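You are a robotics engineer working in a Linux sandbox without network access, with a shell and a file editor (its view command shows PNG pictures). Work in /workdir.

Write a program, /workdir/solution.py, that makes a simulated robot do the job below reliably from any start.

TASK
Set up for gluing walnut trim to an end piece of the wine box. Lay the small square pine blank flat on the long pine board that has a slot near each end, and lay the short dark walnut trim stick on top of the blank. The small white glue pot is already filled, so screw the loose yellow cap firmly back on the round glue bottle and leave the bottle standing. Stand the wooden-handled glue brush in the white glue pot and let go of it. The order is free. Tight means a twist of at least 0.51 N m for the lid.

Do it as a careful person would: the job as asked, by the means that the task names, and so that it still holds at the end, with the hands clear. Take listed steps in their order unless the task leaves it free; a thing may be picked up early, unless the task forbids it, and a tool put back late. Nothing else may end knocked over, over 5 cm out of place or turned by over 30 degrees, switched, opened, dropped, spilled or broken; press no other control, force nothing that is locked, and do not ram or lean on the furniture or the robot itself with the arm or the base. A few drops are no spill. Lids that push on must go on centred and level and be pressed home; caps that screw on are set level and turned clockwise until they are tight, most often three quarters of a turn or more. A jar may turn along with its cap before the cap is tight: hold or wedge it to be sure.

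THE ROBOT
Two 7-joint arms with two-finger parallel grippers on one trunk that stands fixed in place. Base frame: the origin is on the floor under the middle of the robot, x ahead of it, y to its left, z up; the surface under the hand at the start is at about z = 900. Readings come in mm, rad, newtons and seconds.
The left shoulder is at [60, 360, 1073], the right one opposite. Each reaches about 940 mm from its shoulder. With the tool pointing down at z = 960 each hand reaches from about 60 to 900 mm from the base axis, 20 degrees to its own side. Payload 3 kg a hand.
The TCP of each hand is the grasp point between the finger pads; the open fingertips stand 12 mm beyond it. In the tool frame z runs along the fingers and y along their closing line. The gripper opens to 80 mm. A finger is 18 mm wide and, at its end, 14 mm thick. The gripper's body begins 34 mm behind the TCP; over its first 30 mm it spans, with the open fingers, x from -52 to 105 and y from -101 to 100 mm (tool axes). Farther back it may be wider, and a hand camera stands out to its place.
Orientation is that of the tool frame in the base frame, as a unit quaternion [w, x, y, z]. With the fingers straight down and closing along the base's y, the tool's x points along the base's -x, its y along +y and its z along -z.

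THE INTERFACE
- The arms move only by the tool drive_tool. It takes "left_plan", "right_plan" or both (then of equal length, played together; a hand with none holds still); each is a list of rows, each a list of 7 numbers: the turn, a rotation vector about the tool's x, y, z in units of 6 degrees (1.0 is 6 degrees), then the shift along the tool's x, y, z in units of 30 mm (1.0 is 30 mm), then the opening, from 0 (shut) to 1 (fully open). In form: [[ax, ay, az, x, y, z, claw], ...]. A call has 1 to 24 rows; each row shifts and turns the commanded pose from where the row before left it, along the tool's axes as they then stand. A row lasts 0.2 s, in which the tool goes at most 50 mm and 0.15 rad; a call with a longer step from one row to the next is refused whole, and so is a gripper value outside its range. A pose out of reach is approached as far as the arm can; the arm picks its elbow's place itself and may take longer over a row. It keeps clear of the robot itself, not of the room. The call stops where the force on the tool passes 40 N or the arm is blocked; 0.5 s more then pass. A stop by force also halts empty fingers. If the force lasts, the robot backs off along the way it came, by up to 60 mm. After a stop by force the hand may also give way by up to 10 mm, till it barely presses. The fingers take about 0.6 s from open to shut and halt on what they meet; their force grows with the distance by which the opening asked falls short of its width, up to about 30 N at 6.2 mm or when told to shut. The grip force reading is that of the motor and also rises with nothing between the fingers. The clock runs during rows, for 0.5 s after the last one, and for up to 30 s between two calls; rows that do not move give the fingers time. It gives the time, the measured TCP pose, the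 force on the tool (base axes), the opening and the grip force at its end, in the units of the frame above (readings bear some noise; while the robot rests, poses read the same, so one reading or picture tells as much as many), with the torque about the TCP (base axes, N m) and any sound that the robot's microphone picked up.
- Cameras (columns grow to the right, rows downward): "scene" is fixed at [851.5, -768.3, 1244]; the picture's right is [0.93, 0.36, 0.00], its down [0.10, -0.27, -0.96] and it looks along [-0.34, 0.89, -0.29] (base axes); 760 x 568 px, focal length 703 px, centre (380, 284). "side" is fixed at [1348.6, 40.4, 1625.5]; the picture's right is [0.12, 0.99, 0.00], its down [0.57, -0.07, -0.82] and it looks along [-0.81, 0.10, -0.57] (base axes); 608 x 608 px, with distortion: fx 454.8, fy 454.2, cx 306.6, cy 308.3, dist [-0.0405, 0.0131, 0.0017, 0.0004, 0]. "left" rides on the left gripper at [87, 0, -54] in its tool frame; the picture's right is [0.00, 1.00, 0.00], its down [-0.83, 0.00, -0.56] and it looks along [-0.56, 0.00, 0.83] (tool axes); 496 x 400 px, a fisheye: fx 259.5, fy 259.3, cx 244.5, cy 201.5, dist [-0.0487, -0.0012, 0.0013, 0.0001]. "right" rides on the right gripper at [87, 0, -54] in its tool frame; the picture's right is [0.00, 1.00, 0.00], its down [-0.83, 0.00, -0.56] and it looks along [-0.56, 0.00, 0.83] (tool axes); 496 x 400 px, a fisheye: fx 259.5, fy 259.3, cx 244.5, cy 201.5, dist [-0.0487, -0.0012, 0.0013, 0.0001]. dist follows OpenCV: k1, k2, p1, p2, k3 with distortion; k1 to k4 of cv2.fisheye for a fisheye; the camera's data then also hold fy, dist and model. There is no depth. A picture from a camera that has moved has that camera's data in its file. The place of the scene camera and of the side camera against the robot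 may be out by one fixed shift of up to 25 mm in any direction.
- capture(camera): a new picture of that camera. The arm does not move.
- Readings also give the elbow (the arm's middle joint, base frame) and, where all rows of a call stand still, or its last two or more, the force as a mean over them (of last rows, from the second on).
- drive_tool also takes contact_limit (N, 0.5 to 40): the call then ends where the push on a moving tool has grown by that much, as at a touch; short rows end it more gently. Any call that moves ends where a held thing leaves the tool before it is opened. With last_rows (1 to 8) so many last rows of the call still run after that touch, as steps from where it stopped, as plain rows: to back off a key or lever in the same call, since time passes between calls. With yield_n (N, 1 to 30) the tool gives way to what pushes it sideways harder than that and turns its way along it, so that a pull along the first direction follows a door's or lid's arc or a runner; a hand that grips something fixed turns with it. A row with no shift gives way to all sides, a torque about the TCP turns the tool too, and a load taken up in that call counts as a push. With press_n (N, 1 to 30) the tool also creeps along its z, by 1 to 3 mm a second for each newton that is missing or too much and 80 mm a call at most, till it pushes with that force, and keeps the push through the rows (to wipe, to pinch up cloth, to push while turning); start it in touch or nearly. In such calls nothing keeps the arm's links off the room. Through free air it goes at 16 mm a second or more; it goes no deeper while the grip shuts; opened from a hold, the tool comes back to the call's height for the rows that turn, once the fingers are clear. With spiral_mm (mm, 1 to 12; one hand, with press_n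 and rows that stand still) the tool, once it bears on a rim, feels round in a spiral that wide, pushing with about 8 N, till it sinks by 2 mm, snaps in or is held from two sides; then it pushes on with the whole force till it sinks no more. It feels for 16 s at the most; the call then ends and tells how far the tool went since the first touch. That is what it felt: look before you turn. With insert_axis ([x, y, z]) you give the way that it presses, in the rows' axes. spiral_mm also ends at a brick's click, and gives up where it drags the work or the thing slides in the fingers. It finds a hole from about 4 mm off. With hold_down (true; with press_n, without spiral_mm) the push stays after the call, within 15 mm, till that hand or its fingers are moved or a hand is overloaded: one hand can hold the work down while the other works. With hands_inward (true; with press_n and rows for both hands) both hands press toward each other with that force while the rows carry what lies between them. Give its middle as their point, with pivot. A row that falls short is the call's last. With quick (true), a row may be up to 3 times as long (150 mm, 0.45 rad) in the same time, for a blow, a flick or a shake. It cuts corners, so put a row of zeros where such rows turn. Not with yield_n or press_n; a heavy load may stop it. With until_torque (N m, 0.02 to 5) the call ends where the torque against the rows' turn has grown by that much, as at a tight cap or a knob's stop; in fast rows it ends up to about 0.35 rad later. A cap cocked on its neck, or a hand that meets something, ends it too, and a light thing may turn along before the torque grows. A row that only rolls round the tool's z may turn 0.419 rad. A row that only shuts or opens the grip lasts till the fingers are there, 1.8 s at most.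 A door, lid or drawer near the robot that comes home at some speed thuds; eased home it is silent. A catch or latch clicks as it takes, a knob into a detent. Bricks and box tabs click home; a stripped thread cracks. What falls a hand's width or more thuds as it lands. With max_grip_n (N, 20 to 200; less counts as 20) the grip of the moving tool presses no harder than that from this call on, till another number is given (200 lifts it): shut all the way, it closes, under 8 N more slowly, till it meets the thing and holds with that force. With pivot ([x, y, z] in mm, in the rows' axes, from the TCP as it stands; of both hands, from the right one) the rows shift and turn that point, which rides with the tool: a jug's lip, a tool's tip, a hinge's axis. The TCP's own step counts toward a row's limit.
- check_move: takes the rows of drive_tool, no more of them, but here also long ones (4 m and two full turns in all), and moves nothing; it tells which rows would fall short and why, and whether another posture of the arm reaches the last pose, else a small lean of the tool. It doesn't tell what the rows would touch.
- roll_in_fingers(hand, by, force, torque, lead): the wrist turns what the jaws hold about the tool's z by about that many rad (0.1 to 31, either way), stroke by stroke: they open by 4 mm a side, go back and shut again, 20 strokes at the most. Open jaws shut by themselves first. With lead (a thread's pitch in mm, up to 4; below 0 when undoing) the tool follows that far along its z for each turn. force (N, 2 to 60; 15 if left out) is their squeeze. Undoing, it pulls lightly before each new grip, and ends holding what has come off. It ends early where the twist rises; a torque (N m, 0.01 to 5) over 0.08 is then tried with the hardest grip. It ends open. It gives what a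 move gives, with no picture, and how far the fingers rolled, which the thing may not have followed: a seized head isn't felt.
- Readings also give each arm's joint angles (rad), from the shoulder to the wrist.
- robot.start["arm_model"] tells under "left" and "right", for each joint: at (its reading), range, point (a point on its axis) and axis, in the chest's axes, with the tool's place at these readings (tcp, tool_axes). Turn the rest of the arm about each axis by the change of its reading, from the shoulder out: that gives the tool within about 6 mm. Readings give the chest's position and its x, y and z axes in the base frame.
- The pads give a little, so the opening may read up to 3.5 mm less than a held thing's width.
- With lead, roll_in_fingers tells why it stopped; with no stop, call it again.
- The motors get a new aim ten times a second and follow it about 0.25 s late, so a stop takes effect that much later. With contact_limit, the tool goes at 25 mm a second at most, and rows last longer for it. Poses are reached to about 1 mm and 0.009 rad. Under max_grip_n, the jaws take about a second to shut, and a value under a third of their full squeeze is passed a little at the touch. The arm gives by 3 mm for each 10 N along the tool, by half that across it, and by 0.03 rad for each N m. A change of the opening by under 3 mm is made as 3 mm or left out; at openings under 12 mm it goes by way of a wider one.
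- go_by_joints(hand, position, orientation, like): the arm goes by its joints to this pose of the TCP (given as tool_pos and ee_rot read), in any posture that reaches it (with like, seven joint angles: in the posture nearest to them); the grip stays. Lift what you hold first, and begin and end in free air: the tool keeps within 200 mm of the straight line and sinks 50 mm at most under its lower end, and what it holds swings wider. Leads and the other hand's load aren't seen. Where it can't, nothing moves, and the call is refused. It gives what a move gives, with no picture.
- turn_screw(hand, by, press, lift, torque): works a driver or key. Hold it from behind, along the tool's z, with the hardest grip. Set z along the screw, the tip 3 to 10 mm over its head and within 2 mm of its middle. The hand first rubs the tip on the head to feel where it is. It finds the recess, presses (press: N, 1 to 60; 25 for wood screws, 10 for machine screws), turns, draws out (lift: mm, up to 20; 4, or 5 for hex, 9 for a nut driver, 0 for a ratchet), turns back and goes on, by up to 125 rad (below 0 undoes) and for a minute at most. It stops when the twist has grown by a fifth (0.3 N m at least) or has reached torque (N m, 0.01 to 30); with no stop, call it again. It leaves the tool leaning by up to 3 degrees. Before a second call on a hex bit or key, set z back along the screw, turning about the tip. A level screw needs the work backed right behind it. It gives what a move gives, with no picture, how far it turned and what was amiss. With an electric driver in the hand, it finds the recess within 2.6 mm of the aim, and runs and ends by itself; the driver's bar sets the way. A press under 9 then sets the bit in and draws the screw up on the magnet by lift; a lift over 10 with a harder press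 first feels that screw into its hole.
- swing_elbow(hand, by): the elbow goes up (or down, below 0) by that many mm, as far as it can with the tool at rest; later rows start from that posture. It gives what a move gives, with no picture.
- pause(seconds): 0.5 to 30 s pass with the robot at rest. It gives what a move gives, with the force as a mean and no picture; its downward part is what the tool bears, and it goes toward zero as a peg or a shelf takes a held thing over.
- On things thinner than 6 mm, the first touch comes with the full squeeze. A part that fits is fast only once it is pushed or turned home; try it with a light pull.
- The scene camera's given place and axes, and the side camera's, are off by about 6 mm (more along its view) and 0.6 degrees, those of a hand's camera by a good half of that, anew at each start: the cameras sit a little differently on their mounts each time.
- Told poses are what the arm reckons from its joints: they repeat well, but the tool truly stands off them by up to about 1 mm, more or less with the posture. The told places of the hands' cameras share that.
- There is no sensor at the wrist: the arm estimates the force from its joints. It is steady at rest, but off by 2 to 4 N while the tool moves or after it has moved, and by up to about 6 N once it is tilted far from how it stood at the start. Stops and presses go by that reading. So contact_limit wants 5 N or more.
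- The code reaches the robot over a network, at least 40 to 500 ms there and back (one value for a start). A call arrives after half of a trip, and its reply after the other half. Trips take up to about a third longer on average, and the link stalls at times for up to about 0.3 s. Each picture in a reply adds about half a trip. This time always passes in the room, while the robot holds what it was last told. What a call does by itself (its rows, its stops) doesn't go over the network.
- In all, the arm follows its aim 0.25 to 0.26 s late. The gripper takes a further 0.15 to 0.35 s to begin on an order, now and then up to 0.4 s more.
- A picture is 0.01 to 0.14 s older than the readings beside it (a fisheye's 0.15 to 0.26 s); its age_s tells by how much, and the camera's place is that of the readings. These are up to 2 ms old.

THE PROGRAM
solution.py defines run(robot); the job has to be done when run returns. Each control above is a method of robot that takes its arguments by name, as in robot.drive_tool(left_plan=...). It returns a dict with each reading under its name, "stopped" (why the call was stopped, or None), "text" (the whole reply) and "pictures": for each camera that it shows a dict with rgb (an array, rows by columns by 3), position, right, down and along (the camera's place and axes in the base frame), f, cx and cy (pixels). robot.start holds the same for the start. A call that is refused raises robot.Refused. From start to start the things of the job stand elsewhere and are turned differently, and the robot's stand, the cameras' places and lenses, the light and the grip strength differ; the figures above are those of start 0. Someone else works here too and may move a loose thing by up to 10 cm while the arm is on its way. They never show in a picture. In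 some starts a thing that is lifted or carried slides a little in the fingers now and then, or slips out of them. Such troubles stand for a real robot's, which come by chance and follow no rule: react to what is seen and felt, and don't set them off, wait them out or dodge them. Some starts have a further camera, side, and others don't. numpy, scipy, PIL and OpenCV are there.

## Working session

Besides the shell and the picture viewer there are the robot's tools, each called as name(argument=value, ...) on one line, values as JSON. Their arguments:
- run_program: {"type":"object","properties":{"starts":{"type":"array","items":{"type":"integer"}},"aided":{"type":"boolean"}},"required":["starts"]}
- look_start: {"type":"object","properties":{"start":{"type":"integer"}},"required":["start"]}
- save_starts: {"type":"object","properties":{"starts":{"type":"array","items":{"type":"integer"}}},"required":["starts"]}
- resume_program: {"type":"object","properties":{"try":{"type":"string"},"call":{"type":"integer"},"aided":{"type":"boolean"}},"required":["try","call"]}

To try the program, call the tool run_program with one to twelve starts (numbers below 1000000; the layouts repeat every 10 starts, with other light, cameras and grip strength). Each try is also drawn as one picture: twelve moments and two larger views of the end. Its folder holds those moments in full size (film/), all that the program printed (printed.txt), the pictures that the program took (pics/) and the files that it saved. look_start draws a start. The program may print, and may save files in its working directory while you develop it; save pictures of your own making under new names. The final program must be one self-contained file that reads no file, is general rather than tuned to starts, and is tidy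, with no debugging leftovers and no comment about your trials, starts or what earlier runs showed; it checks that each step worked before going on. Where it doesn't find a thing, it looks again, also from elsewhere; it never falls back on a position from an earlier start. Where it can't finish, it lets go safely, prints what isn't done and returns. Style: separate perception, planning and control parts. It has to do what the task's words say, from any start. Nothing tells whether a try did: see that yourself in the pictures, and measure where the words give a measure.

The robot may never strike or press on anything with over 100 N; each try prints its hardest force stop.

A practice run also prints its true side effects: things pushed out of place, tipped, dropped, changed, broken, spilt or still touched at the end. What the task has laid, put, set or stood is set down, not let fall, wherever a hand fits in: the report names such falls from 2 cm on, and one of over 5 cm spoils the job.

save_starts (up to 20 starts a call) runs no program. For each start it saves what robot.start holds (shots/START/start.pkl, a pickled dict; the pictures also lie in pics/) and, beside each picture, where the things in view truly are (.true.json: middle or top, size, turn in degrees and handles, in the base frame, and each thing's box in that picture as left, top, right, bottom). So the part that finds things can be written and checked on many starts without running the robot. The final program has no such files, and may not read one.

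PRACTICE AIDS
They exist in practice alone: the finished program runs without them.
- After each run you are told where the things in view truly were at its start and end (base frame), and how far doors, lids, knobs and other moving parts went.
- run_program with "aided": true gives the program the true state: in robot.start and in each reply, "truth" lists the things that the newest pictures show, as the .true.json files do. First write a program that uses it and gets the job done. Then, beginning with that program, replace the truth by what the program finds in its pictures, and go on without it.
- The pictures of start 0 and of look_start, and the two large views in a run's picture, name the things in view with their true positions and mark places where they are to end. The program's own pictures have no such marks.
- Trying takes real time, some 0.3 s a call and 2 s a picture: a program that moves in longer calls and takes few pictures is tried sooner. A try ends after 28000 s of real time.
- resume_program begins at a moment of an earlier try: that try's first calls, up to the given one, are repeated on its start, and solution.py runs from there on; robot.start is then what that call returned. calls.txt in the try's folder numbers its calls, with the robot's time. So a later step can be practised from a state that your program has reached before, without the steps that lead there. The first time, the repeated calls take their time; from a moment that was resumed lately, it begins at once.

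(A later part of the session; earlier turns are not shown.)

```bash
cd /workdir/dev; cat p5_plan.py p6_ways.py
```

```text
# ---------------------------------------------------------------- planning: free space and motions

HAND_HULL = np.array([[0, 62, -68, 48], [0, -62, -68, 48], [-8, 0, -68, 52], [90, 0, -60, 26],
                      [0, 34, -10, 30], [0, -34, -10, 30]], float)
NO_LOAD = np.zeros((0, 4))
ROOMY = 30.0


class Space:
    """Distances to the bench, to its clutter and to the things of the job."""

    def __init__(self, bench=None, things=()):
        self.bench, self.things = bench, dict(things)
        if bench is not None:
            cells = bench.grid.points(BENCH)
            along = bench.front.local(cells)[..., 1]
            ends = along[bench.bare].min() - 30, along[bench.bare].max() + 30
            self.clutter = np.where((bench.depth(cells) > 25) & (along > ends[0]) & (along < ends[1]), bench.heights, BENCH)
            for thing in self.things.values():
                self.clutter[thing.distance(cells + UP * (thing.foot[2] - BENCH)) < 25] = BENCH
            self.clutter = ndimage.grey_dilation(ndimage.grey_opening(self.clutter * (self.clutter > BENCH + 6), 3), 3) + 3
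            levels = np.arange(BENCH + 5, TALLEST + 60, 10.0)
            self.field = ndimage.distance_transform_edt(self.clutter[..., None] < levels, (5, 5, 10)).astype(np.float32)

    @contextmanager
    def supposing(self, **things):
        """Lets plans be tried as if things stood elsewhere, or were gone."""
        known = self.things
        self.things = {name: thing for name, thing in (known | things).items() if thing is not None}
        try:
            yield
        finally:
            self.things = known

    def to_bench(self, points):
        if self.bench is None:
            return points[..., 2] - TALLEST + ROOMY
        above, before = points[..., 2] - BENCH, -self.bench.depth(points)
        outside = np.hypot(np.maximum(above, 0), np.maximum(before, 0))
        return np.minimum(outside + np.minimum(np.maximum(above, before), 0), points[..., 2] - 745)

    def to_clutter(self, points):
        if self.bench is None:
            return np.full(points.shape[:-1], np.inf)
        index = np.moveaxis(self.bench.grid.index(points), -1, 0)
        level = (points[..., 2] - BENCH - 5) / 10
        above = np.maximum(level - self.field.shape[2] + 1, 0) * 10
        return ndimage.map_coordinates(self.field, [*index, level], order=1, mode="nearest") - 5 + above

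    def room(self, points, radii, touching=()):
        """The least gap between balls and anything that stands on the bench."""
        gaps = self.to_clutter(points)
        for name, thing in self.things.items():
            if name not in touching:
                gaps = np.minimum(gaps, thing.distance(points))
        return (gaps - radii).min(-1)


@dataclass(frozen=True)
class Balls:
    """An obstacle of rows (x, y, z, radius)."""
    rows: np.ndarray

    def distance(self, points):
        return (np.linalg.norm(points[..., None, :] - self.rows[:, :3], axis=-1) - self.rows[:, 3]).min(-1)


@dataclass(frozen=True)
class Stop:
    """A pose that the tool goes to in a straight line, with this opening, this load and these contacts allowed."""
    pose: Pose
    opening: float = 80.0
    touching: tuple = ()
    load: np.ndarray = field(default_factory=lambda: NO_LOAD)


@dataclass(frozen=True)
class Plan:
    """One way of doing a step. `draft` gives its named stops from the things' places as then known, or None."""
    hand: str
    draft: partial
    cost: float = 0.0
    stops: dict = None
    postures: dict = None

    def __getitem__(self, name):
        return self.stops[name].pose


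def placed(balls, places, axes):
    return balls[:, :3] @ axes.transpose(0, 2, 1) + places[:, None]


def stacked(poses):
    return np.array([pose.p for pose in poses]), np.array([pose.R for pose in poses])


class Planner:
    """Tries plans against the arms' reach and the space, and finds routes between postures."""

    def __init__(self, arms):
        self.arms, self.space = arms, Space()
        self.random = np.random.default_rng(0)

    def scatter(self, hand, posture, count, spread=1.0):
        arm = self.arms[hand]
        noise = self.random.normal(size=(count, 7)) * [0.6, 0.4, 0.6, 0.4, 1.3, 0.6, 1.5] * spread
        return np.clip(posture + noise, arm.low + 0.15, arm.high - 0.15)

    def body(self, hand, posture):
        """The whole arm as balls."""
        arm = self.arms[hand]
        frames = arm.frames(posture[None])
        centres = np.vstack([arm.link_centres(*frames)[0], placed(HAND_HULL, *arm.tools(*frames))[0]])
        return np.column_stack([centres, np.concatenate([arm.balls[:, 3], HAND_HULL[:, 3]])])

    def tool_room(self, places, axes, stop):
        """For each pose, the gap of the hand and its load to the things, and the hand's gap to the bench."""
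        hand = hand_balls(stop.opening)
        balls = np.vstack([hand, stop.load])
        points = placed(balls, places, axes)
        to_bench = (self.space.to_bench(points[:, :len(hand)]) - hand[:, 3]).min(1)
        return self.space.room(points, balls[:, 3], stop.touching), to_bench

    def arm_room(self, hand, postures, others):
        """For each posture, the gap of the arm to the space, to its own base and to the balls `others`."""
        arm = self.arms[hand]
        frames = arm.frames(postures)
        centres, radii = arm.link_centres(*frames), arm.balls[:, 3]
        upper, lower, wrist = arm.links >= 2, arm.links >= 3, arm.links >= 5
        room = np.minimum(self.space.room(centres[:, upper], radii[upper]),
                          (self.space.to_bench(centres[:, lower]) - radii[lower]).min(1))
        hull = placed(HAND_HULL, *arm.tools(*frames))

        def apart(mine, theirs, their_radii):
            points = np.hstack([centres[:, mine], hull])
            gaps = np.linalg.norm(points[:, :, None] - theirs[..., None, :, :], axis=-1) - their_radii
            return (gaps.min(2) - np.concatenate([radii[mine], HAND_HULL[:, 3]])).min(1)

        others = np.vstack([others, STAND])
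        room = np.minimum(room, apart(lower, others[:, :3], others[:, 3]) - 10)
        return np.minimum(room, apart(wrist, centres[:, ~lower], radii[~lower]) - 10)

    def trace(self, plan, leeway):
        """The plan's poses, the index of each stop among them and the hand's least gap; None if it collides."""
        stops = list(plan.stops.values())
        poses, marks, least = [], [], np.inf
        for before, stop in zip([None] + stops, stops):
            leg = before.pose.line_to(stop.pose, 30, 12) if before else [stop.pose]
            room, to_bench = self.tool_room(*stacked(poses[-1:] + leg), stop)
            if min(room.min(), to_bench.min()) < -leeway:
                return None
            poses, least = poses + leg, min(least, room.min())
            marks.append(len(poses) - 1)
        return poses, marks, least

    def follow(self, hand, traced, posture, others, anew, leeway):
        """The traced plans that the arm can follow, each with its best postures."""
        arm, count = self.arms[hand], 14 if anew else 1
        length = max(len(poses) for _, poses, *_ in traced)
        tracks = [stacked(poses + poses[-1:] * (length - len(poses))) for _, poses, *_ in traced]
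        places, axes = (np.array(part) for part in zip(*tracks))
        owner = np.repeat(np.arange(len(traced)), count)
        seeds = np.vstack([posture, self.scatter(hand, arm.at, count - 1)])
        ways = np.tile(seeds, (len(traced), 1))[:, None]
        rooms = np.array([least for *_, least in traced])[owner]
        for step in range(length):
            fresh = anew and step == 0
            now, error = arm.solve(places[owner, step], axes[owner, step], ways[:, -1], 40 if fresh else 4, fresh)
            good = (error < 3) & (arm.slack(now) > 0.15 - leeway / 40) & (fresh | (np.abs(now - ways[:, -1]).max(1) < 0.6))
            room = self.arm_room(hand, now[good], others) - 12 + 3 * leeway if good.any() else np.zeros(0)
            rooms[good] = np.minimum(rooms[good], room)
            good &= rooms > -leeway
            owner, rooms, ways = owner[good], rooms[good], np.hstack([ways, now[:, None]])[good]
            if not good.any():
                return []
        costs = (0.25 * np.abs(ways[:, 1] - posture).max(1) + 4 * np.maximum(0.4 - arm.slack(ways[:, 1:]).min(1), 0)
                 + 3 * np.maximum(1 - rooms / ROOMY, 0) ** 2)
        plans = []
        for index in np.unique(owner):
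            plan, _, marks, _ = traced[index]
            best = np.flatnonzero(owner == index)[costs[owner == index].argmin()]
            plans.append(replace(plan, cost=plan.cost + costs[best], postures=dict(zip(plan.stops, ways[best, 1:][marks]))))
        return plans

    def feasible(self, plans, postures, bodies, anew):
        """Yields the plans that work, the better ones first.

        With `anew` the arm may first change its posture; without, the plan is under way and gets some leeway."""
        def near(plan):
            shoulder = self.arms[plan.hand].shoulder
            return all(np.linalg.norm(stop.pose.backed(207).p - shoulder) < 810 for stop in plan.stops.values())

        leeway = 0.0 if anew else 3.0
        drafts = (replace(plan, stops=plan.draft()) for plan in sorted(plans, key=lambda plan: plan.cost))
        traces = ((plan, self.trace(plan, leeway)) for plan in drafts if plan.stops and near(plan))
        traced = ((plan, *trace) for plan, trace in traces if trace)
        while batch := list(itertools.islice(traced, 32)):
            good = []
            for hand in HANDS:
                own = [entry for entry in batch if entry[0].hand == hand]
                good += self.follow(hand, own, postures[hand], bodies[other(hand)], anew, leeway) if own else []
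            yield from sorted(good, key=lambda plan: plan.cost)

    def route(self, hand, start, goal, stop, others):
        """Postures to pass on the way from start to goal, keeping well clear of everything."""
        arm = self.arms[hand]

        def gaps(postures):
            room, to_bench = self.tool_room(*arm.tools(*arm.frames(postures)), replace(stop, touching=()))
            return np.minimum(np.minimum(room, to_bench), self.arm_room(hand, postures, others))

        ends = gaps(np.array([start, goal]))

        def clear(a, b):
            line = np.linspace(a, b, int(np.abs(b - a).max() / 0.09) + 2)
            allowed = [gap - 3 + 60 * np.abs(line - end).max(1) for gap, end in zip(ends, (start, goal))]
            return (gaps(line) > np.minimum(np.minimum(*allowed), ROOMY + 10)).all()

        if clear(start, goal):
            return [goal]
        shares = self.random.random((300, 1))
        vias = self.scatter(hand, start + shares * (goal - start) - [0, 0.25, 0, 0, 0, 0, 0], 300, 0.7)
        vias = sorted(vias[gaps(vias) > 2 * ROOMY], key=lambda via: np.linalg.norm(via - start) + np.linalg.norm(via - goal))
        outward, inward = [], []
        for via in vias[:80]:
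            out, back = clear(start, via), clear(via, goal)
            if out and back:
                return [via, goal]
            outward, inward = outward + [via] * int(out), inward + [via] * int(back)
        for first, second in itertools.product(outward[:10], inward[:10]):
            if clear(first, second):
                return [first, second, goal]
        return None
# ---------------------------------------------------------------- planning: the ways of doing each step

ENTRY = 1160.0
CAP_GRIP, CAP_SEAT = 17.0, 154.5
STROKE = 110.0
OVERHANG, BITE = 27.0, 18.0
SIDEWAYS = np.array([0.0, 1.0, 0.0])


def eye_over(point, yaw, tilt=0.0, distance=0.0):
    """The tool's pose whose camera looks at a point from a distance, `tilt` away from straight down towards `yaw`."""
    pose = Pose.down(np.zeros(3), yaw, 34 - tilt)
    camera = pose @ CAMERA
    return pose.shifted(point - camera.p - camera.R[:, 2] * distance)


def pitched(point, yaw, pitch):
    """A frame whose x points towards `yaw` and dips by `pitch`."""
    return Pose(np.asarray(point, float), turn(UP, yaw) @ turn(SIDEWAYS, pitch))


def load_of(thing, tool):
    """A thing as points in the frame of the tool that holds it."""
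    length, width, height = thing.size
    if thing.name in ROUND:
        skin = [heading(angle) * length / 2 + UP * z for angle in range(0, 360, 30)
                for z in np.linspace(0, height, int(height / 25) + 2)]
    else:
        skin = box_skin([-length / 2, -width / 2, 0], [length / 2, width / 2, height], 20)
    return with_radius(tool.local(thing.frame.carry(skin)), 0)


@dataclass(frozen=True)
class Grip:
    """How the fingers come down on a thing, in the thing's frame."""
    yaw: float
    lean: float
    opening: float
    along: float = 0.0
    cost: float = 0.0

    def pose(self, thing):
        lowest = 1.5 + 12 * np.cos(np.radians(self.lean)) + 9 * abs(np.sin(np.radians(self.lean)))
        height = {"cap": CAP_GRIP, "bottle": 161.0, "capped bottle": 166.0}.get(thing.name, lowest)
        return Pose.down(thing.frame.carry([self.along, 0, height]), thing.yaw + self.yaw, self.lean)


def grips(name, leans=(0, -18, 18, -30, 30)):
    if name in ROUND:
        return [Grip(yaw, lean, 60, 0, abs(lean) / 25) for yaw in range(0, 360, 30) for lean in leans]
    return [Grip(yaw, lean, WIDTHS[name] + play, along, abs(lean) / 25 + abs(along) / 25 + (22 - play) / 20)
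            for yaw in (0, 180) for lean in leans for play in (22, 11) for along in (0, -25, 25)]


BRUSH_GRIPS = [Grip(yaw, lean, WIDTHS["brush"] + play, along, cost + (22 - play) / 20 + abs(along + 50) / 30)
               for yaw, lean, cost in ((180, 10, 0), (0, -10, 0), (180, 0, 0), (0, 0, 0), (180, 20, 0.6), (0, -20, 0.6), (180, 30, 1.5))
               for play in (22, 11) for along in (-50, -66, -25)]
CARRIES = [(rise, bulge, rise / 100 + abs(bulge) / 200)
           for rise, bulge in ((14, 0), (50, 0), (14, 130), (14, -130), (110, 0), (50, 180), (50, -180), (190, 0))]


def midway(start, end, bulge, height):
    across = np.cross(UP, end - start)
    return at_height((start + end) / 2 + bulge * across / (np.linalg.norm(across) + 1e-6), height)


class Ways:
    """Lists the plans for each step; the planner picks among them."""

    def __init__(self, planner):
        self.planner = planner

    @property
    def things(self):
        return self.planner.space.things

    def entry(self, hand, pose, height=ENTRY):
        """A stop in free air over a pose, drawn in towards the shoulder if it is far out."""
        outward = at_height(pose.p - self.planner.arms[hand].shoulder, 0)
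        inward = unit(outward) * max(0, np.linalg.norm(outward) - 620) * 0.5
        return Stop(Pose(at_height(pose.p - inward, max(height, pose.p[2] + 20)), pose.R))

    @staticmethod
    def surveys(hand, eye, yaw):
        return [Plan(hand, partial(dict, eye=Stop(eye_over(eye, yaw + swing, tilt))), abs(swing) / 60 + tilt / 30)
                for swing in range(-135, 181, 45) for tilt in (0, 15)]

    @staticmethod
    def looks(point, yaw):
        """Ways to look at a point from free air, best towards `yaw`."""
        return [Plan(hand, partial(dict, eye=Stop(eye_over(point, yaw + swing, tilt, 330 / np.cos(np.radians(tilt))))),
                     abs(swing) / 40 + abs(tilt - 22) / 25)
                for hand in HANDS for swing in range(-150, 181, 30) for tilt in (22, 8, 36)]

    def dips(self, hand, point, yaw):
        """Ways to bring the hand low over a point for a picture."""
        poses = {(swing, height): Pose.down(point + UP * height, yaw + swing) for swing in range(-60, 61, 30) for height in (100, 170)}
        return [Plan(hand, partial(dict, entry=self.entry(hand, pose), low=Stop(pose)), abs(swing) / 60 + height / 100)
                for (swing, height), pose in poses.items()]

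    def picking(self, hand, name, grip):
        pose = grip.pose(self.things[name])
        hover = pose.backed(75).shifted(-pose.R[:, 0] * (45 if name in ROUND else 0))
        return {"entry": self.entry(hand, hover), "hover": Stop(hover),
                "above": Stop(pose.backed(30), grip.opening, (name,)), "grip": Stop(pose, grip.opening, (name,))}

    def moving(self, hand, name, grip, place, rise, bulge):
        """Picks a thing up and sets it down as `place()` tells."""
        stops = self.picking(hand, name, grip)
        thing, goal, pose = self.things[name], place(), stops["grip"].pose
        in_thing = thing.frame.inverse() @ pose
        held = partial(Stop, opening=WIDTHS[thing.name], touching=(name,), load=load_of(thing, pose))
        height = max(thing.foot[2], goal.foot[2]) + rise
        via = pitched(midway(thing.foot, goal.foot, bulge, height), thing.yaw + wrap(goal.yaw - thing.yaw) / 2, 0)
        down = goal.frame @ in_thing
        resting = (name, *supports(self.things, goal))
        return stops | {"lift": held(pose.raised(height - thing.foot[2]), touching=(name, *supports(self.things, thing))),
                        "via": held(via @ in_thing),
                        "over": held(down.raised(height - goal.foot[2])),
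                        "set": held(down, touching=resting),
                        "away": Stop(down.backed(50), grip.opening, resting)}

    def moves(self, name, places):
        """Ways to bring a thing to one of the places, each given as (function, cost)."""
        upright = 3 if name == "bottle" else 1
        return [Plan(hand, partial(self.moving, hand, name, grip, place, rise, bulge), grip.cost + cost + detour * upright)
                for hand in HANDS for grip in grips(name) for place, cost in places for rise, bulge, detour in CARRIES]

    def spare_places(self, name, count=7):
        """Roomy places on the bench for a thing that has to be moved first, those that both arms reach first."""
        space, thing = self.planner.space, self.things[name]
        spots = space.bench.grid.points(BENCH + 8)[::6, ::6].reshape(-1, 3)
        with space.supposing(**{name: None}):
            room = np.minimum(space.room(spots[:, None], 0), space.bench.depth(spots) + 20) - thing.size[0] / 2
            from_bottle = self.things["bottle"].distance(spots) if "bottle" in self.things else np.inf
        reach = np.array([np.linalg.norm((spots - arm.shoulder)[:, :2], axis=1) for arm in self.planner.arms.values()])
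        costs = (np.maximum(reach.max(0) - 620, 0) / 100 + np.maximum(400 - reach.min(0), 0) / 100
                 + np.maximum(90 - room, 0) / 40 + np.maximum(170 - from_bottle, 0) / 40
                 + np.linalg.norm(spots - thing.foot, axis=1) / 400)
        costs[(room < 25) | (space.bench.depth(spots) < 55)] = np.inf
        for _ in range(count):
            if np.isfinite(costs.min()):
                spot = spots[costs.argmin()]
                costs[np.linalg.norm(spots - spot, axis=1) < 90] = np.inf
                yield replace(thing, foot=at_height(spot, BENCH))

    def trim_layings(self):
        def on_blank(yaw):
            return Thing("trim", self.things["blank"].top, self.things["blank"].yaw + yaw)

        swing = self.things["blank"].yaw - self.things["trim"].yaw
        return self.moves("trim", [(partial(on_blank, yaw), abs(wrap(swing + yaw)) / 200 + yaw % 90 / 100)
                                   for yaw in range(0, 360, 45)])

    def standing(self, hand, grip, facing, rise, bulge):
        """Picks the brush up by its handle and stands it on its bristles, its upper side towards `facing`."""
        stops = self.picking(hand, "brush", grip)
        brush, pot, pose = self.things["brush"], self.things["pot"], stops["grip"].pose
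        tip = brush.frame @ Pose(brush.size * [0.5, 0, 0.5], np.eye(3))
        in_tip = tip.inverse() @ pose
        held = partial(Stop, opening=WIDTHS["brush"], touching=("brush",), load=load_of(brush, pose))
        near = pot.top + UP * 18 + heading(facing) * 70
        start, swing = tip.p + UP * rise, wrap(facing - brush.yaw)
        via = midway(start, near, bulge, max(start[2], near[2] - 15))
        down = pitched(pot.foot + UP * POT_FLOOR, facing, 90) @ in_tip
        return stops | {"lift": held(pose.raised(rise), touching=("brush", *supports(self.things, brush))),
                        "turning": held(pitched((start + via) / 2, brush.yaw + swing / 2, 15) @ in_tip),
                        "turned": held(pitched(via, facing, 45) @ in_tip),
                        "tipped": held(pitched((via + near) / 2, facing, 80) @ in_tip),
                        "near": held(pitched(near, facing, 90) @ in_tip),
                        "over": held(down.raised(near[2] - pot.foot[2] - POT_FLOOR)),
                        "set": held(down, touching=("brush", "pot")),
                        "away": Stop(down.backed(60), 44, ("brush",))}

    def brush_standings(self):
        outward = {hand: bearing(self.things["pot"].foot - self.planner.arms[hand].shoulder) for hand in HANDS}
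        return [Plan(hand, partial(self.standing, hand, grip, facing, rise + 10, bulge),
                     grip.cost + detour + abs(wrap(facing - self.things["brush"].yaw)) / 300)
                for hand in HANDS for grip in BRUSH_GRIPS for facing in range(0, 360, 20) for rise, bulge, detour in CARRIES
                if abs(wrap(facing - outward[hand])) > 50]

    def holding(self, hand, yaw, height):
        """Takes the bottle round its body from the side, the camera uppermost."""
        pose = Pose.facing(self.things["bottle"].foot + UP * height, heading(yaw), UP).backed(3)
        hover = pose.backed(60).raised(190 - height)
        return {"entry": self.entry(hand, hover.backed(20), 1200), "hover": Stop(hover),
                "front": Stop(pose.backed(45), 80, ("bottle",)), "grip": Stop(pose, 80, ("bottle",))}

    def bottle_holdings(self):
        return [Plan(hand, partial(self.holding, hand, yaw, height), (height - 78) / 20)
                for hand in HANDS for yaw in range(0, 360, 15) for height in (78, 87)]

    def seating(self, yaw, load=NO_LOAD):
        """Seats the cap with the tool towards `yaw` and gives it one stroke."""
        seat = Pose.down(self.things["bottle"].foot + UP * (CAP_SEAT + CAP_GRIP), yaw)
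        close = partial(Stop, opening=WIDTHS["cap"], touching=("cap", "bottle", "holder"))
        return {"near": Stop(seat.raised(52).shifted(-seat.R[:, 0] * 50), WIDTHS["cap"], ("cap",), load),
                "over": close(seat.raised(24)), "seat": close(seat), "wound": close(seat.swung(UP, -STROKE))}

    def regripping(self, hand, yaw):
        """Comes to a cap that sits on the neck already."""
        stops = self.seating(yaw)
        hover = stops.pop("near").pose
        return {"entry": self.entry(hand, hover), "hover": Stop(hover)} | stops

    def regrips(self, hand):
        return [Plan(hand, partial(self.regripping, hand, yaw)) for yaw in range(0, 360, 45)]

    def capping(self, hand, grip, yaw):
        stops = self.picking(hand, "cap", grip)
        cap, pose = self.things["cap"], stops["grip"].pose
        seating = self.seating(yaw, load_of(cap, pose))
        lifted = replace(seating["near"], pose=Pose(at_height(pose.p, seating["near"].pose.p[2]), pose.R))
        return stops | {"lift": replace(lifted, touching=("cap", *supports(self.things, cap)))} | seating

    def cappings(self, hand):
        return [Plan(hand, partial(self.capping, hand, grip, grip.yaw + swing), abs(swing) / 150)
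                for grip in grips("cap", (0,)) for swing in range(-135, 136, 45)]

    def dragging(self, hand, goal, yaw, bulge):
        """Slides the blank to a place with two fingertips pressed on it."""
        blank = self.things["blank"]
        inward = self.planner.space.bench.front.R[:, 0]
        end = Pose.down(goal.top + UP * 12 + inward * 7, yaw)
        in_blank = goal.frame.inverse() @ end
        start = blank.frame @ in_blank
        via = pitched(midway(blank.foot, goal.foot, 0, blank.foot[2]) + inward * bulge,
                      blank.yaw + wrap(goal.yaw - blank.yaw) / 2, 0)
        pressed = partial(Stop, opening=44, touching=("blank",) + supports(self.things, goal), load=load_of(blank, start))
        return {"entry": self.entry(hand, start.raised(100)), "hover": Stop(start.raised(100)),
                "above": Stop(start.raised(25), 44), "touch": pressed(start), "via": pressed(via @ in_blank),
                "end": pressed(end), "away": Stop(end.raised(100), 44, ("blank",))}

    def blank_drags(self, goal):
        return [Plan(hand, partial(self.dragging, hand, goal, goal.yaw + yaw, bulge), bulge / 100)
                for hand in HANDS for yaw in range(0, 360, 30) for bulge in (0, 60, 130)]

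    def edge_places(self):
        """Places with the blank jutting over the bench's front edge: (blank, the side that juts out, cost)."""
        blank, front = self.things["blank"], self.planner.space.bench.front
        for shift, skew, side in itertools.product(range(-400, 401, 40), (0, -15, 15, -30, 30), range(4)):
            yaw = bearing(front.R[:, 0]) + skew
            swing = wrap(yaw - 90 * side - blank.yaw)
            middle = front.carry([-OVERHANG + abs(skew) / 15, front.local(blank.foot)[1] + shift, 0])
            place = Thing("blank", middle + heading(yaw) * blank.size[side % 2] / 2, blank.yaw + swing)
            if abs(swing) <= 55:
                yield place, side, abs(shift) / 200 + abs(swing) / 90 + abs(skew) / 25

    def taking(self, hand, blank, side, roll):
        """Takes the blank by its faces on the side that juts out."""
        inward = heading(blank.yaw + 90 * side)
        middle = (blank.foot + blank.top) / 2
        pose = Pose.facing(middle + inward * (BITE - 12 - blank.size[side % 2] / 2), inward, roll * np.cross(UP, inward))
        if blank.foot[2] > BENCH + 2 or self.planner.space.bench.depth(pose.carry([[-9, 0, 12], [9, 0, 12]])).max() > -2:
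            return None
        hover = pose.backed(70).raised(110)
        return {"entry": self.entry(hand, hover, 1200), "hover": Stop(hover),
                "front": Stop(pose.backed(45), 48, ("blank",)), "grip": Stop(pose, 48, ("blank",)),
                "lift": Stop(pose.raised(8), WIDTHS["blank"], ("blank",), load_of(blank, pose))}

    def edge_takings(self):
        return [Plan(hand, partial(self.taking, hand, place, side, roll), cost)
                for place, side, cost in self.edge_places() for hand in HANDS for roll in (1, -1)]

    def laying(self, hand, side, roll, quarter, rise, bulge):
        """Takes the blank, stands its far edge on the board and lets it down on the lower finger."""
        blank, board = self.things["blank"], self.things["board"]
        stops = self.taking(hand, blank, side, roll)
        if stops is None:
            return None
        yaw, length = blank.yaw + 90 * side, blank.size[side % 2]
        edge = pitched(blank.foot + heading(yaw) * length / 2, yaw, 0)
        in_edge = edge.inverse() @ stops["grip"].pose
        facing = board.yaw + 90 * quarter
        rest = board.top + heading(facing) * (length / 2 - 14)
        height = board.top[2] + rise
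        carried = {"tipping": (edge.p + UP * 12, yaw, 22), "tipped": (at_height(edge.p, height), yaw, 45),
                   "via": (midway(edge.p, rest, bulge, height), yaw + wrap(facing - yaw) / 2, 45),
                   "over": (at_height(rest, height), facing, 45)}
        stops |= {name: replace(stops["lift"], pose=pitched(*each) @ in_edge) for name, each in carried.items()}
        down = pitched(rest + UP * 0.5, facing, 42) @ in_edge
        stops["set"] = replace(stops["lift"], pose=down, touching=("blank", "board"))
        slopes = 42 - np.degrees(np.arcsin((80 - WIDTHS["blank"]) / 2 / length)), np.degrees(np.arcsin(22 / length))
        ledge, low_ledge = (pitched(rest, facing, slope).carry([-length, 0, 0]) for slope in slopes)
        steep = down.swung(np.cross(UP, heading(facing)), 20, ledge)
        low = steep.shifted(low_ledge - ledge)
        out = low.shifted(-heading(facing) * 22)
        opened = {"steep": steep, "low": low, "out": out, "away": out.backed(50)}
        return stops | {name: Stop(each, 80, ("blank", "board")) for name, each in opened.items()}

    def blank_layings(self, hands=HANDS, sides=range(4), rolls=(1, -1)):
        blank, board = self.things["blank"], self.things["board"]
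        swings = {(side, quarter): abs(wrap(board.yaw + 90 * (quarter - side) - blank.yaw)) for side in sides for quarter in range(4)}
        return [Plan(hand, partial(self.laying, hand, side, roll, quarter, rise, bulge), 1.5 * detour + swing / 200)
                for hand in hands for (side, quarter), swing in swings.items() if swing < 140
                for roll in rolls for rise, bulge, detour in CARRIES]
```

```bash
cd /workdir/dev; cat p7_rig.py p8_worker.py
```

```text
# ---------------------------------------------------------------- control

BRISK, CAREFUL, STEADY, SLOW = 32.0, 22.0, 14.0, 5.0


class Rig:
    """The robot's calls, in terms of poses. Paces are in mm for each row."""

    def __init__(self, robot):
        self.robot, self.readings = robot, dict(robot.start)
        self.claws = {hand: min(1.0, self.width(hand) / 80) for hand in HANDS}
        self.mounts = {hand: Pose(np.zeros(3), np.eye(3)) for hand in HANDS}

    def call(self, control, **arguments):
        try:
            reply = getattr(self.robot, control)(**arguments)
        except self.robot.Refused as refusal:
            raise Trouble(f"{control} was refused: {refusal}") from refusal
        self.readings.update(reply)
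        return reply

    def pose(self, hand):
        w, x, y, z = self.readings[hand + "_ee_rot"]
        return Pose(np.array(self.readings[hand + "_tool_pos"], float), Rotation.from_quat([x, y, z, w]).as_matrix())

    def posture(self, hand):
        return np.array(self.readings[hand + "_joint angles"], float)

    def width(self, hand):
        return float(self.readings[hand + "_width"])

    def rows(self, hand, poses):
        rows = []
        for before, after in zip([self.pose(hand)] + poses, poses):
            step = before.inverse() @ after
            spin = Rotation.from_matrix(step.R).as_rotvec() / np.radians(6)
            rows.append([float(value) for value in (*spin, *step.p / 30, self.claws[hand])])
        return rows

    def drive(self, hand, poses, **options):
        """Runs the tool through closely spaced poses; tells why it was stopped, if it was."""
        rows = self.rows(hand, poses)
        for first in range(0, len(rows), 24):
            stopped = self.call("drive_tool", **{hand + "_plan": rows[first:first + 24]}, **options)["stopped"]
            if stopped:
                return stopped
        return None

    def move(self, hand, goal, pace=BRISK, within=4.0):
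        """Goes straight to a pose through free air, and corrects until it is there."""
        for _ in range(4):
            stopped = self.drive(hand, self.pose(hand).line_to(goal, pace, min(8.0, pace / 2)))
            if stopped:
                raise Trouble(f"the {hand} hand was stopped: {stopped}")
            distance, angle = self.pose(hand).gap(goal)
            if distance <= within and angle <= max(within / 2, 0.3):
                return
            pace = min(pace, STEADY)
        if distance > max(within, 2.5) or angle > max(within, 2):
            raise Trouble(f"the {hand} hand fell short by {distance:.0f} mm and {angle:.0f} degrees")

    def jaws(self, hand, opening, rows=1):
        """Sets the opening (0 grips) and gives the width reached."""
        self.claws[hand] = min(1.0, opening / 80)
        self.drive(hand, [self.pose(hand)] * rows)
        return self.width(hand)

    def swing(self, hand, pose, posture):
        """Goes by the joints to a posture nearby."""
        x, y, z, w = Rotation.from_matrix(pose.R).as_quat().tolist()
        reply = self.call("go_by_joints", hand=hand, position=pose.p.tolist(), orientation=[w, x, y, z], like=posture.tolist())
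        if reply["stopped"]:
            raise Trouble(f"the {hand} arm was stopped: {reply['stopped']}")

    def press(self, hand, force, rows=6, **options):
        """Creeps along the fingers until they push with this force."""
        return self.drive(hand, [self.pose(hand)] * rows, press_n=force, **options)

    def borne(self, hand):
        """The upward force on the tool at rest."""
        return self.call("pause", seconds=0.6)[hand + "_mean force"][2]

    def twist(self, hand, count=8):
        """The torque about the vertical on the tool at rest."""
        return float(np.mean([self.call("pause", seconds=0.5)[hand + "_moment"][2] for _ in range(count)]))

    def tighten(self, hand, wanted):
        """Turns clockwise in small steps until the twist, measured at rest, is the one wanted; gives the twist reached."""
        slack, twist = self.twist(hand), 0.0
        for _ in range(4):
            self.drive(hand, [self.pose(hand).swung(UP, -2)])
            twist = max(twist, self.twist(hand) - slack)
            if twist >= wanted:
                break
        return twist

    def touch_down(self, hand, pose):
        """Lowers what the hand holds in small steps until it bears on something; gives the height over the pose."""
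        self.move(hand, pose.raised(5), SLOW, 0.8)
        free = self.borne(hand)
        for height in np.arange(3.5, -8, -1.0):
            self.drive(hand, [pose.raised(height)])
            if self.borne(hand) - free > 3:
                return self.pose(hand).p[2] - pose.p[2]
        raise Trouble("nothing bears the load")

    def ease_open(self, hand):
        """Lets go without a jolt: the pads first only just leave what they hold."""
        width = self.width(hand)
        self.jaws(hand, width + 1.7, 12)
        self.jaws(hand, width + 5, 6)

    def look(self, hand):
        self.call("pause", seconds=0.5)
        return View(hand, self.call("capture", camera=hand)["pictures"][hand], self.width(hand), self.mounts)
# ---------------------------------------------------------------- the job: moving about and keeping track of things

THINGS = ("board", "bottle", "pot", "cap", "brush", "trim", "blank")


class Mover:
    """Moves the arms along checked ways."""

    def __init__(self, robot):
        self.rig = Rig(robot)
        chest = Pose(np.array(robot.start["chest position"], float), np.array(robot.start["chest axes"], float).T)
        self.arms = {hand: Arm(robot.start["arm_model"][hand], chest) for hand in HANDS}
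        self.planner = Planner(self.arms)
        self.ways = Ways(self.planner)
        self.rests = {hand: self.rest_posture(hand) for hand in HANDS}
        self.held = {}
        self.trails = {hand: [] for hand in HANDS}
        self.openings = {hand: 80.0 for hand in HANDS}

    @property
    def space(self):
        return self.planner.space

    @property
    def things(self):
        return self.space.things

    def rest_posture(self, hand):
        arm = self.arms[hand]
        outward = 50 * np.sign(arm.shoulder[1])
        pose = Pose.down(at_height(arm.shoulder + 380 * heading(outward), 1330), outward)
        return arm.solve(pose.p[None], pose.R[None], arm.at[None], 40)[0][0]

    def body(self, hand):
        return self.planner.body(hand, self.rig.posture(hand))

    def feasible(self, plans, bodies=None, anew=True):
        """The plans that work, with the other arm at rest unless it holds something or its body is given."""
        usual = {hand: self.body(hand)[:-len(HAND_HULL)] if hand in self.held else
                 self.planner.body(hand, self.rests[hand]) if anew else self.body(hand) for hand in HANDS}
        return self.planner.feasible(plans, {hand: self.rig.posture(hand) for hand in HANDS}, usual | (bodies or {}), anew)

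    def best(self, plans, **options):
        return next(self.feasible(plans, **options), None)

    def travel(self, hand, goal):
        """Brings the arm to a posture in short hops; tells whether there was a way."""
        arm = self.arms[hand]
        for _ in range(4):
            start = self.rig.posture(hand)
            route = self.planner.route(hand, start, goal, Stop(None, self.rig.width(hand)), self.body(other(hand)))
            if route is None:
                return False
            hops = []
            for a, b in zip([start] + route, route):
                count = int((np.abs(b - a) / [0.7, 0.6, 0.7, 0.7, 1.0, 0.9, 2.0]).max()) + 1
                hops += list(np.linspace(a, b, count + 1)[1:])
            for done, hop in enumerate(hops, 1):
                self.rig.swing(hand, arm.pose(hop), hop)
                if done < len(hops) and np.abs(self.rig.posture(hand) - hop).max() > 0.3:
                    break
            else:
                return True
        return False

    def rest(self, hand):
        if np.abs(self.rig.posture(hand) - self.rests[hand]).max() > 0.3 and not self.travel(hand, self.rests[hand]):
            raise Trouble(f"the {hand} arm finds no way to its rest")

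    def onward(self, plan, after):
        """The rest of a plan from where the arm is and with the things where they are now known to be; None if it fails."""
        stops = plan.draft()
        if stops is None:
            return None
        remaining = dict(itertools.dropwhile(lambda item: item[0] != after, stops.items()))
        remaining[after] = replace(stops[after], pose=self.rig.pose(plan.hand))
        return self.best([Plan(plan.hand, remaining.copy)], anew=False) and replace(plan, stops=stops)

    def begin(self, plans):
        """Brings a hand to the first stop of the first plan that it finds a way to and can go on with."""
        for plan in itertools.islice(plans, 8):
            if other(plan.hand) not in self.held:
                self.rest(other(plan.hand))
            first = next(iter(plan.stops))
            if self.travel(plan.hand, plan.postures[first]) and self.onward(plan, first):
                return plan
        return None

    def go(self, plan, *names, pace=BRISK, within=4.0):
        for name in names:
            self.trails[plan.hand].append(self.rig.pose(plan.hand))
            self.rig.move(plan.hand, plan[name], pace, within)

    def grip(self, hand, name, width):
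        self.openings[hand] = self.rig.width(hand)
        reached = self.rig.jaws(hand, 0)
        if not width - 6 < reached < width + 3:
            self.rig.jaws(hand, self.openings[hand])
            raise Trouble(f"the fingers closed to {reached:.0f} mm on the {name}")
        self.held[hand], self.trails[hand] = name, []

    def release(self, hand, opening):
        self.rig.jaws(hand, min(opening, self.rig.width(hand) + 7))
        self.held.pop(hand, None)
        self.rig.jaws(hand, opening)

    def withdraw(self, hand):
        """Backs the hand out and lifts it into free air."""
        pose, opening = self.rig.pose(hand), self.rig.width(hand)
        top = ENTRY + 40 * (1 + pose.R[2, 2])
        if pose.p[2] < top - 25:
            near = tuple(name for name, thing in self.things.items()
                         if thing.distance(pose.carry(hand_balls(opening)[:, :3])).min() < 4)
            exits = [Plan(hand, partial(self.exit_stops, hand, back, top - lower, near), abs(back - 30) / 30 + lower / 25)
                     for back in (30, 0, 70) for lower in (0, 30, 60, 90)]
            plan = self.best(exits, anew=False) or replace(exits[2], stops=exits[2].draft())
            self.go(plan, "back", pace=STEADY, within=20)
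            self.go(plan, "up", pace=CAREFUL, within=40)
        self.rig.jaws(hand, 80)

    def exit_stops(self, hand, back, height, touching):
        pose = self.rig.pose(hand)
        stop = partial(Stop, opening=self.rig.width(hand), touching=touching)
        return {"here": stop(pose), "back": stop(pose.backed(back)), "up": stop(self.ways.entry(hand, pose.backed(back), height).pose)}


class Watcher(Mover):
    """Finds the things and keeps track of where they are."""

    def __init__(self, robot):
        super().__init__(robot)
        self.missing = set(THINGS)

    def stations(self, shift):
        """Places for survey pictures on a triangular lattice: (hand, eye, yaw)."""
        stations = []
        for row, column in itertools.product(range(-1, 5), range(-6, 7)):
            eye = np.array([50 + 170.0 * row + shift, 200.0 * column + 100 * (row % 2) + shift, SURVEY_HEIGHT])
            hand = "left" if eye[1] >= 0 else "right"
            outward = (eye - self.arms[hand].shoulder)[:2]
            if 260 < np.linalg.norm(outward) < 770 and (row > 0 or abs(eye[1]) > 500):
                yaw = bearing(outward) + (180 if np.linalg.norm(outward) > 600 else 90 * (column % 3 - 1))
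                stations.append((hand, eye, yaw))
        return stations

    def visit(self, stations):
        views = []
        for hand in HANDS:
            left = [station[1:] for station in stations if station[0] == hand]
            while left:
                eye, yaw = left.pop(int(np.argmin([np.linalg.norm(eye - self.rig.pose(hand).p) for eye, _ in left])))
                if self.begin(self.feasible(self.ways.surveys(hand, eye, yaw))):
                    views.append(self.rig.look(hand))
        return views

    @staticmethod
    def overlooks(bench, eye):
        top = bench.grid.points(BENCH)[bench.bare]
        return bench.depth(eye) > -120 and np.linalg.norm((top - eye)[:, :2], axis=1).min() < 220

    def survey(self):
        """Maps the bench outwards from where the hands start, and finds the things on it."""
        starts = [self.rig.pose(hand) for hand in HANDS]
        for hand, pose in zip(HANDS, starts):
            self.rig.move(hand, Pose(at_height(pose.p, 1300), pose.R), within=15)
        stations, views = self.stations(0), []
        due = [n for n, (_, eye, _) in enumerate(stations) if min(np.linalg.norm((eye - pose.p)[:2]) for pose in starts) < 240]
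        visited = set()
        while due:
            views += self.visit([stations[n] for n in due])
            visited.update(due)
            calibrate(views, self.rig.mounts)
            bench = map_bench(views)
            due = [n for n, (_, eye, _) in enumerate(stations) if n not in visited and self.overlooks(bench, eye)]
        self.planner.space = Space(bench)
        calibrate(views + self.low_views(), self.rig.mounts)
        found = {}
        for shift in (None, 60, -60):
            views = views if shift is None else self.sweep(shift)
            for name in (name for name in THINGS if name not in found):
                thing = search(views, name, bench.whole(2.5), found, bench)
                found.update({name: thing} if certain(thing) else {})
            self.missing -= set(found)
            if not self.missing:
                break
        self.planner.space = Space(bench, found)

    def sweep(self, shift):
        """New survey pictures of the whole bench."""
        return self.visit([station for station in self.stations(shift) if self.overlooks(self.space.bench, station[1])])

    def low_views(self):
        """Close pictures of bare bench from opposite sides, which pin down the cameras' places."""
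        bench, views = self.space.bench, []
        inland = ndimage.distance_transform_edt(bench.bare, bench.grid.cell)
        spots = bench.grid.points(BENCH)
        for hand in HANDS:
            outward = (spots - self.arms[hand].shoulder)[..., :2]
            merit = np.minimum(inland, 120) - np.abs(np.linalg.norm(outward, axis=-1) - 560) / 2
            spot = spots[np.unravel_index(np.where(bench.bare, merit, -np.inf).argmax(), merit.shape)]
            for swing in (-90, 90):
                plan = self.begin(self.feasible(self.ways.dips(hand, spot, bearing(spot - self.arms[hand].shoulder) + swing)))
                if plan:
                    self.go(plan, "low")
                    views.append(self.rig.look(hand))
                    self.go(plan, "entry")
        return views

    def others(self, name):
        return {each: self.things[each] for each in THINGS if each in self.things and each != name}

    def locate(self, views, name, radius):
        """The best match for a thing: where it was, or else within the radius."""
        thing = fit(views, self.things[name])
        if certain(thing):
            return thing
        return search(views, thing.name, Grid.around(self.things[name].foot, radius, 2.5), self.others(name), self.space.bench)

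    def views_round(self, point, count=3):
        views = []
        first = bearing(point - self.arms[HANDS[int(point[1] < 0)]].shoulder)
        for n in range(count):
            plan = self.begin(self.feasible(self.ways.looks(point, first + 360 * (n - 1) / count)))
            views += [self.rig.look(plan.hand)] if plan else []
        return views

    def inspect(self, *names):
        """Looks round the first thing's last place, and over the whole bench for any that is not found there."""
        views, everywhere = self.views_round(self.things[names[0]].foot), None
        for name in names:
            thing = self.locate(views, name, 200)
            if not certain(thing):
                everywhere = everywhere or self.sweep(self.planner.random.uniform(-60, 60))
                thing = search(everywhere, thing.name, self.space.bench.whole(2.5), self.others(name), self.space.bench)
            if not certain(thing):
                raise Trouble(f"the {name} is not to be seen")
            self.things[name] = thing

    def watch(self, hand, exactly=None, roughly=(), load=NO_LOAD):
        """Looks once and notes what has been moved. The named things must still be where they were; one is measured."""
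        view = self.rig.look(hand)
        if len(load):
            view.hide(self.rig.pose(hand).carry(load[:, :3]))
        for name, known in self.others(self.held.get(hand)).items():
            ray, wanted = known.top - view.pose.p, name == exactly or name in roughly
            if known.name not in OUTLINES or not (wanted or np.linalg.norm(ray[:2]) < -1.2 * ray[2]):
                continue
            seen = fit([view], known)
            if name == exactly and certain(seen):
                self.things[name] = seen
            if seen.sighted < (0.3 if wanted else 0.9) or seen.score > 0.7 * SURE[known.name]:
                continue
            seen = self.locate([view], name, 140)
            if certain(seen, 0.12):
                self.things[name] = seen
            if wanted:
                raise Trouble(f"the {name} is not where it was")

    def approach(self, plans, name, measure=True):
        """Brings a hand to the hover stop of a plan, checking by sight on the way that the plan still holds."""
        plan = self.begin(plans)
        if plan is None:
            raise Trouble(f"no way to the {name} was found")
        self.watch(plan.hand)
        plan = self.renewed(plan, "entry")
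        self.go(plan, "hover", within=6)
        self.watch(plan.hand, *([name] if measure else [None, (name,)]))
        return self.renewed(plan, "hover")

    def renewed(self, plan, after):
        plan = self.onward(plan, after)
        if plan is None:
            raise Trouble("the way on is blocked")
        return plan
```

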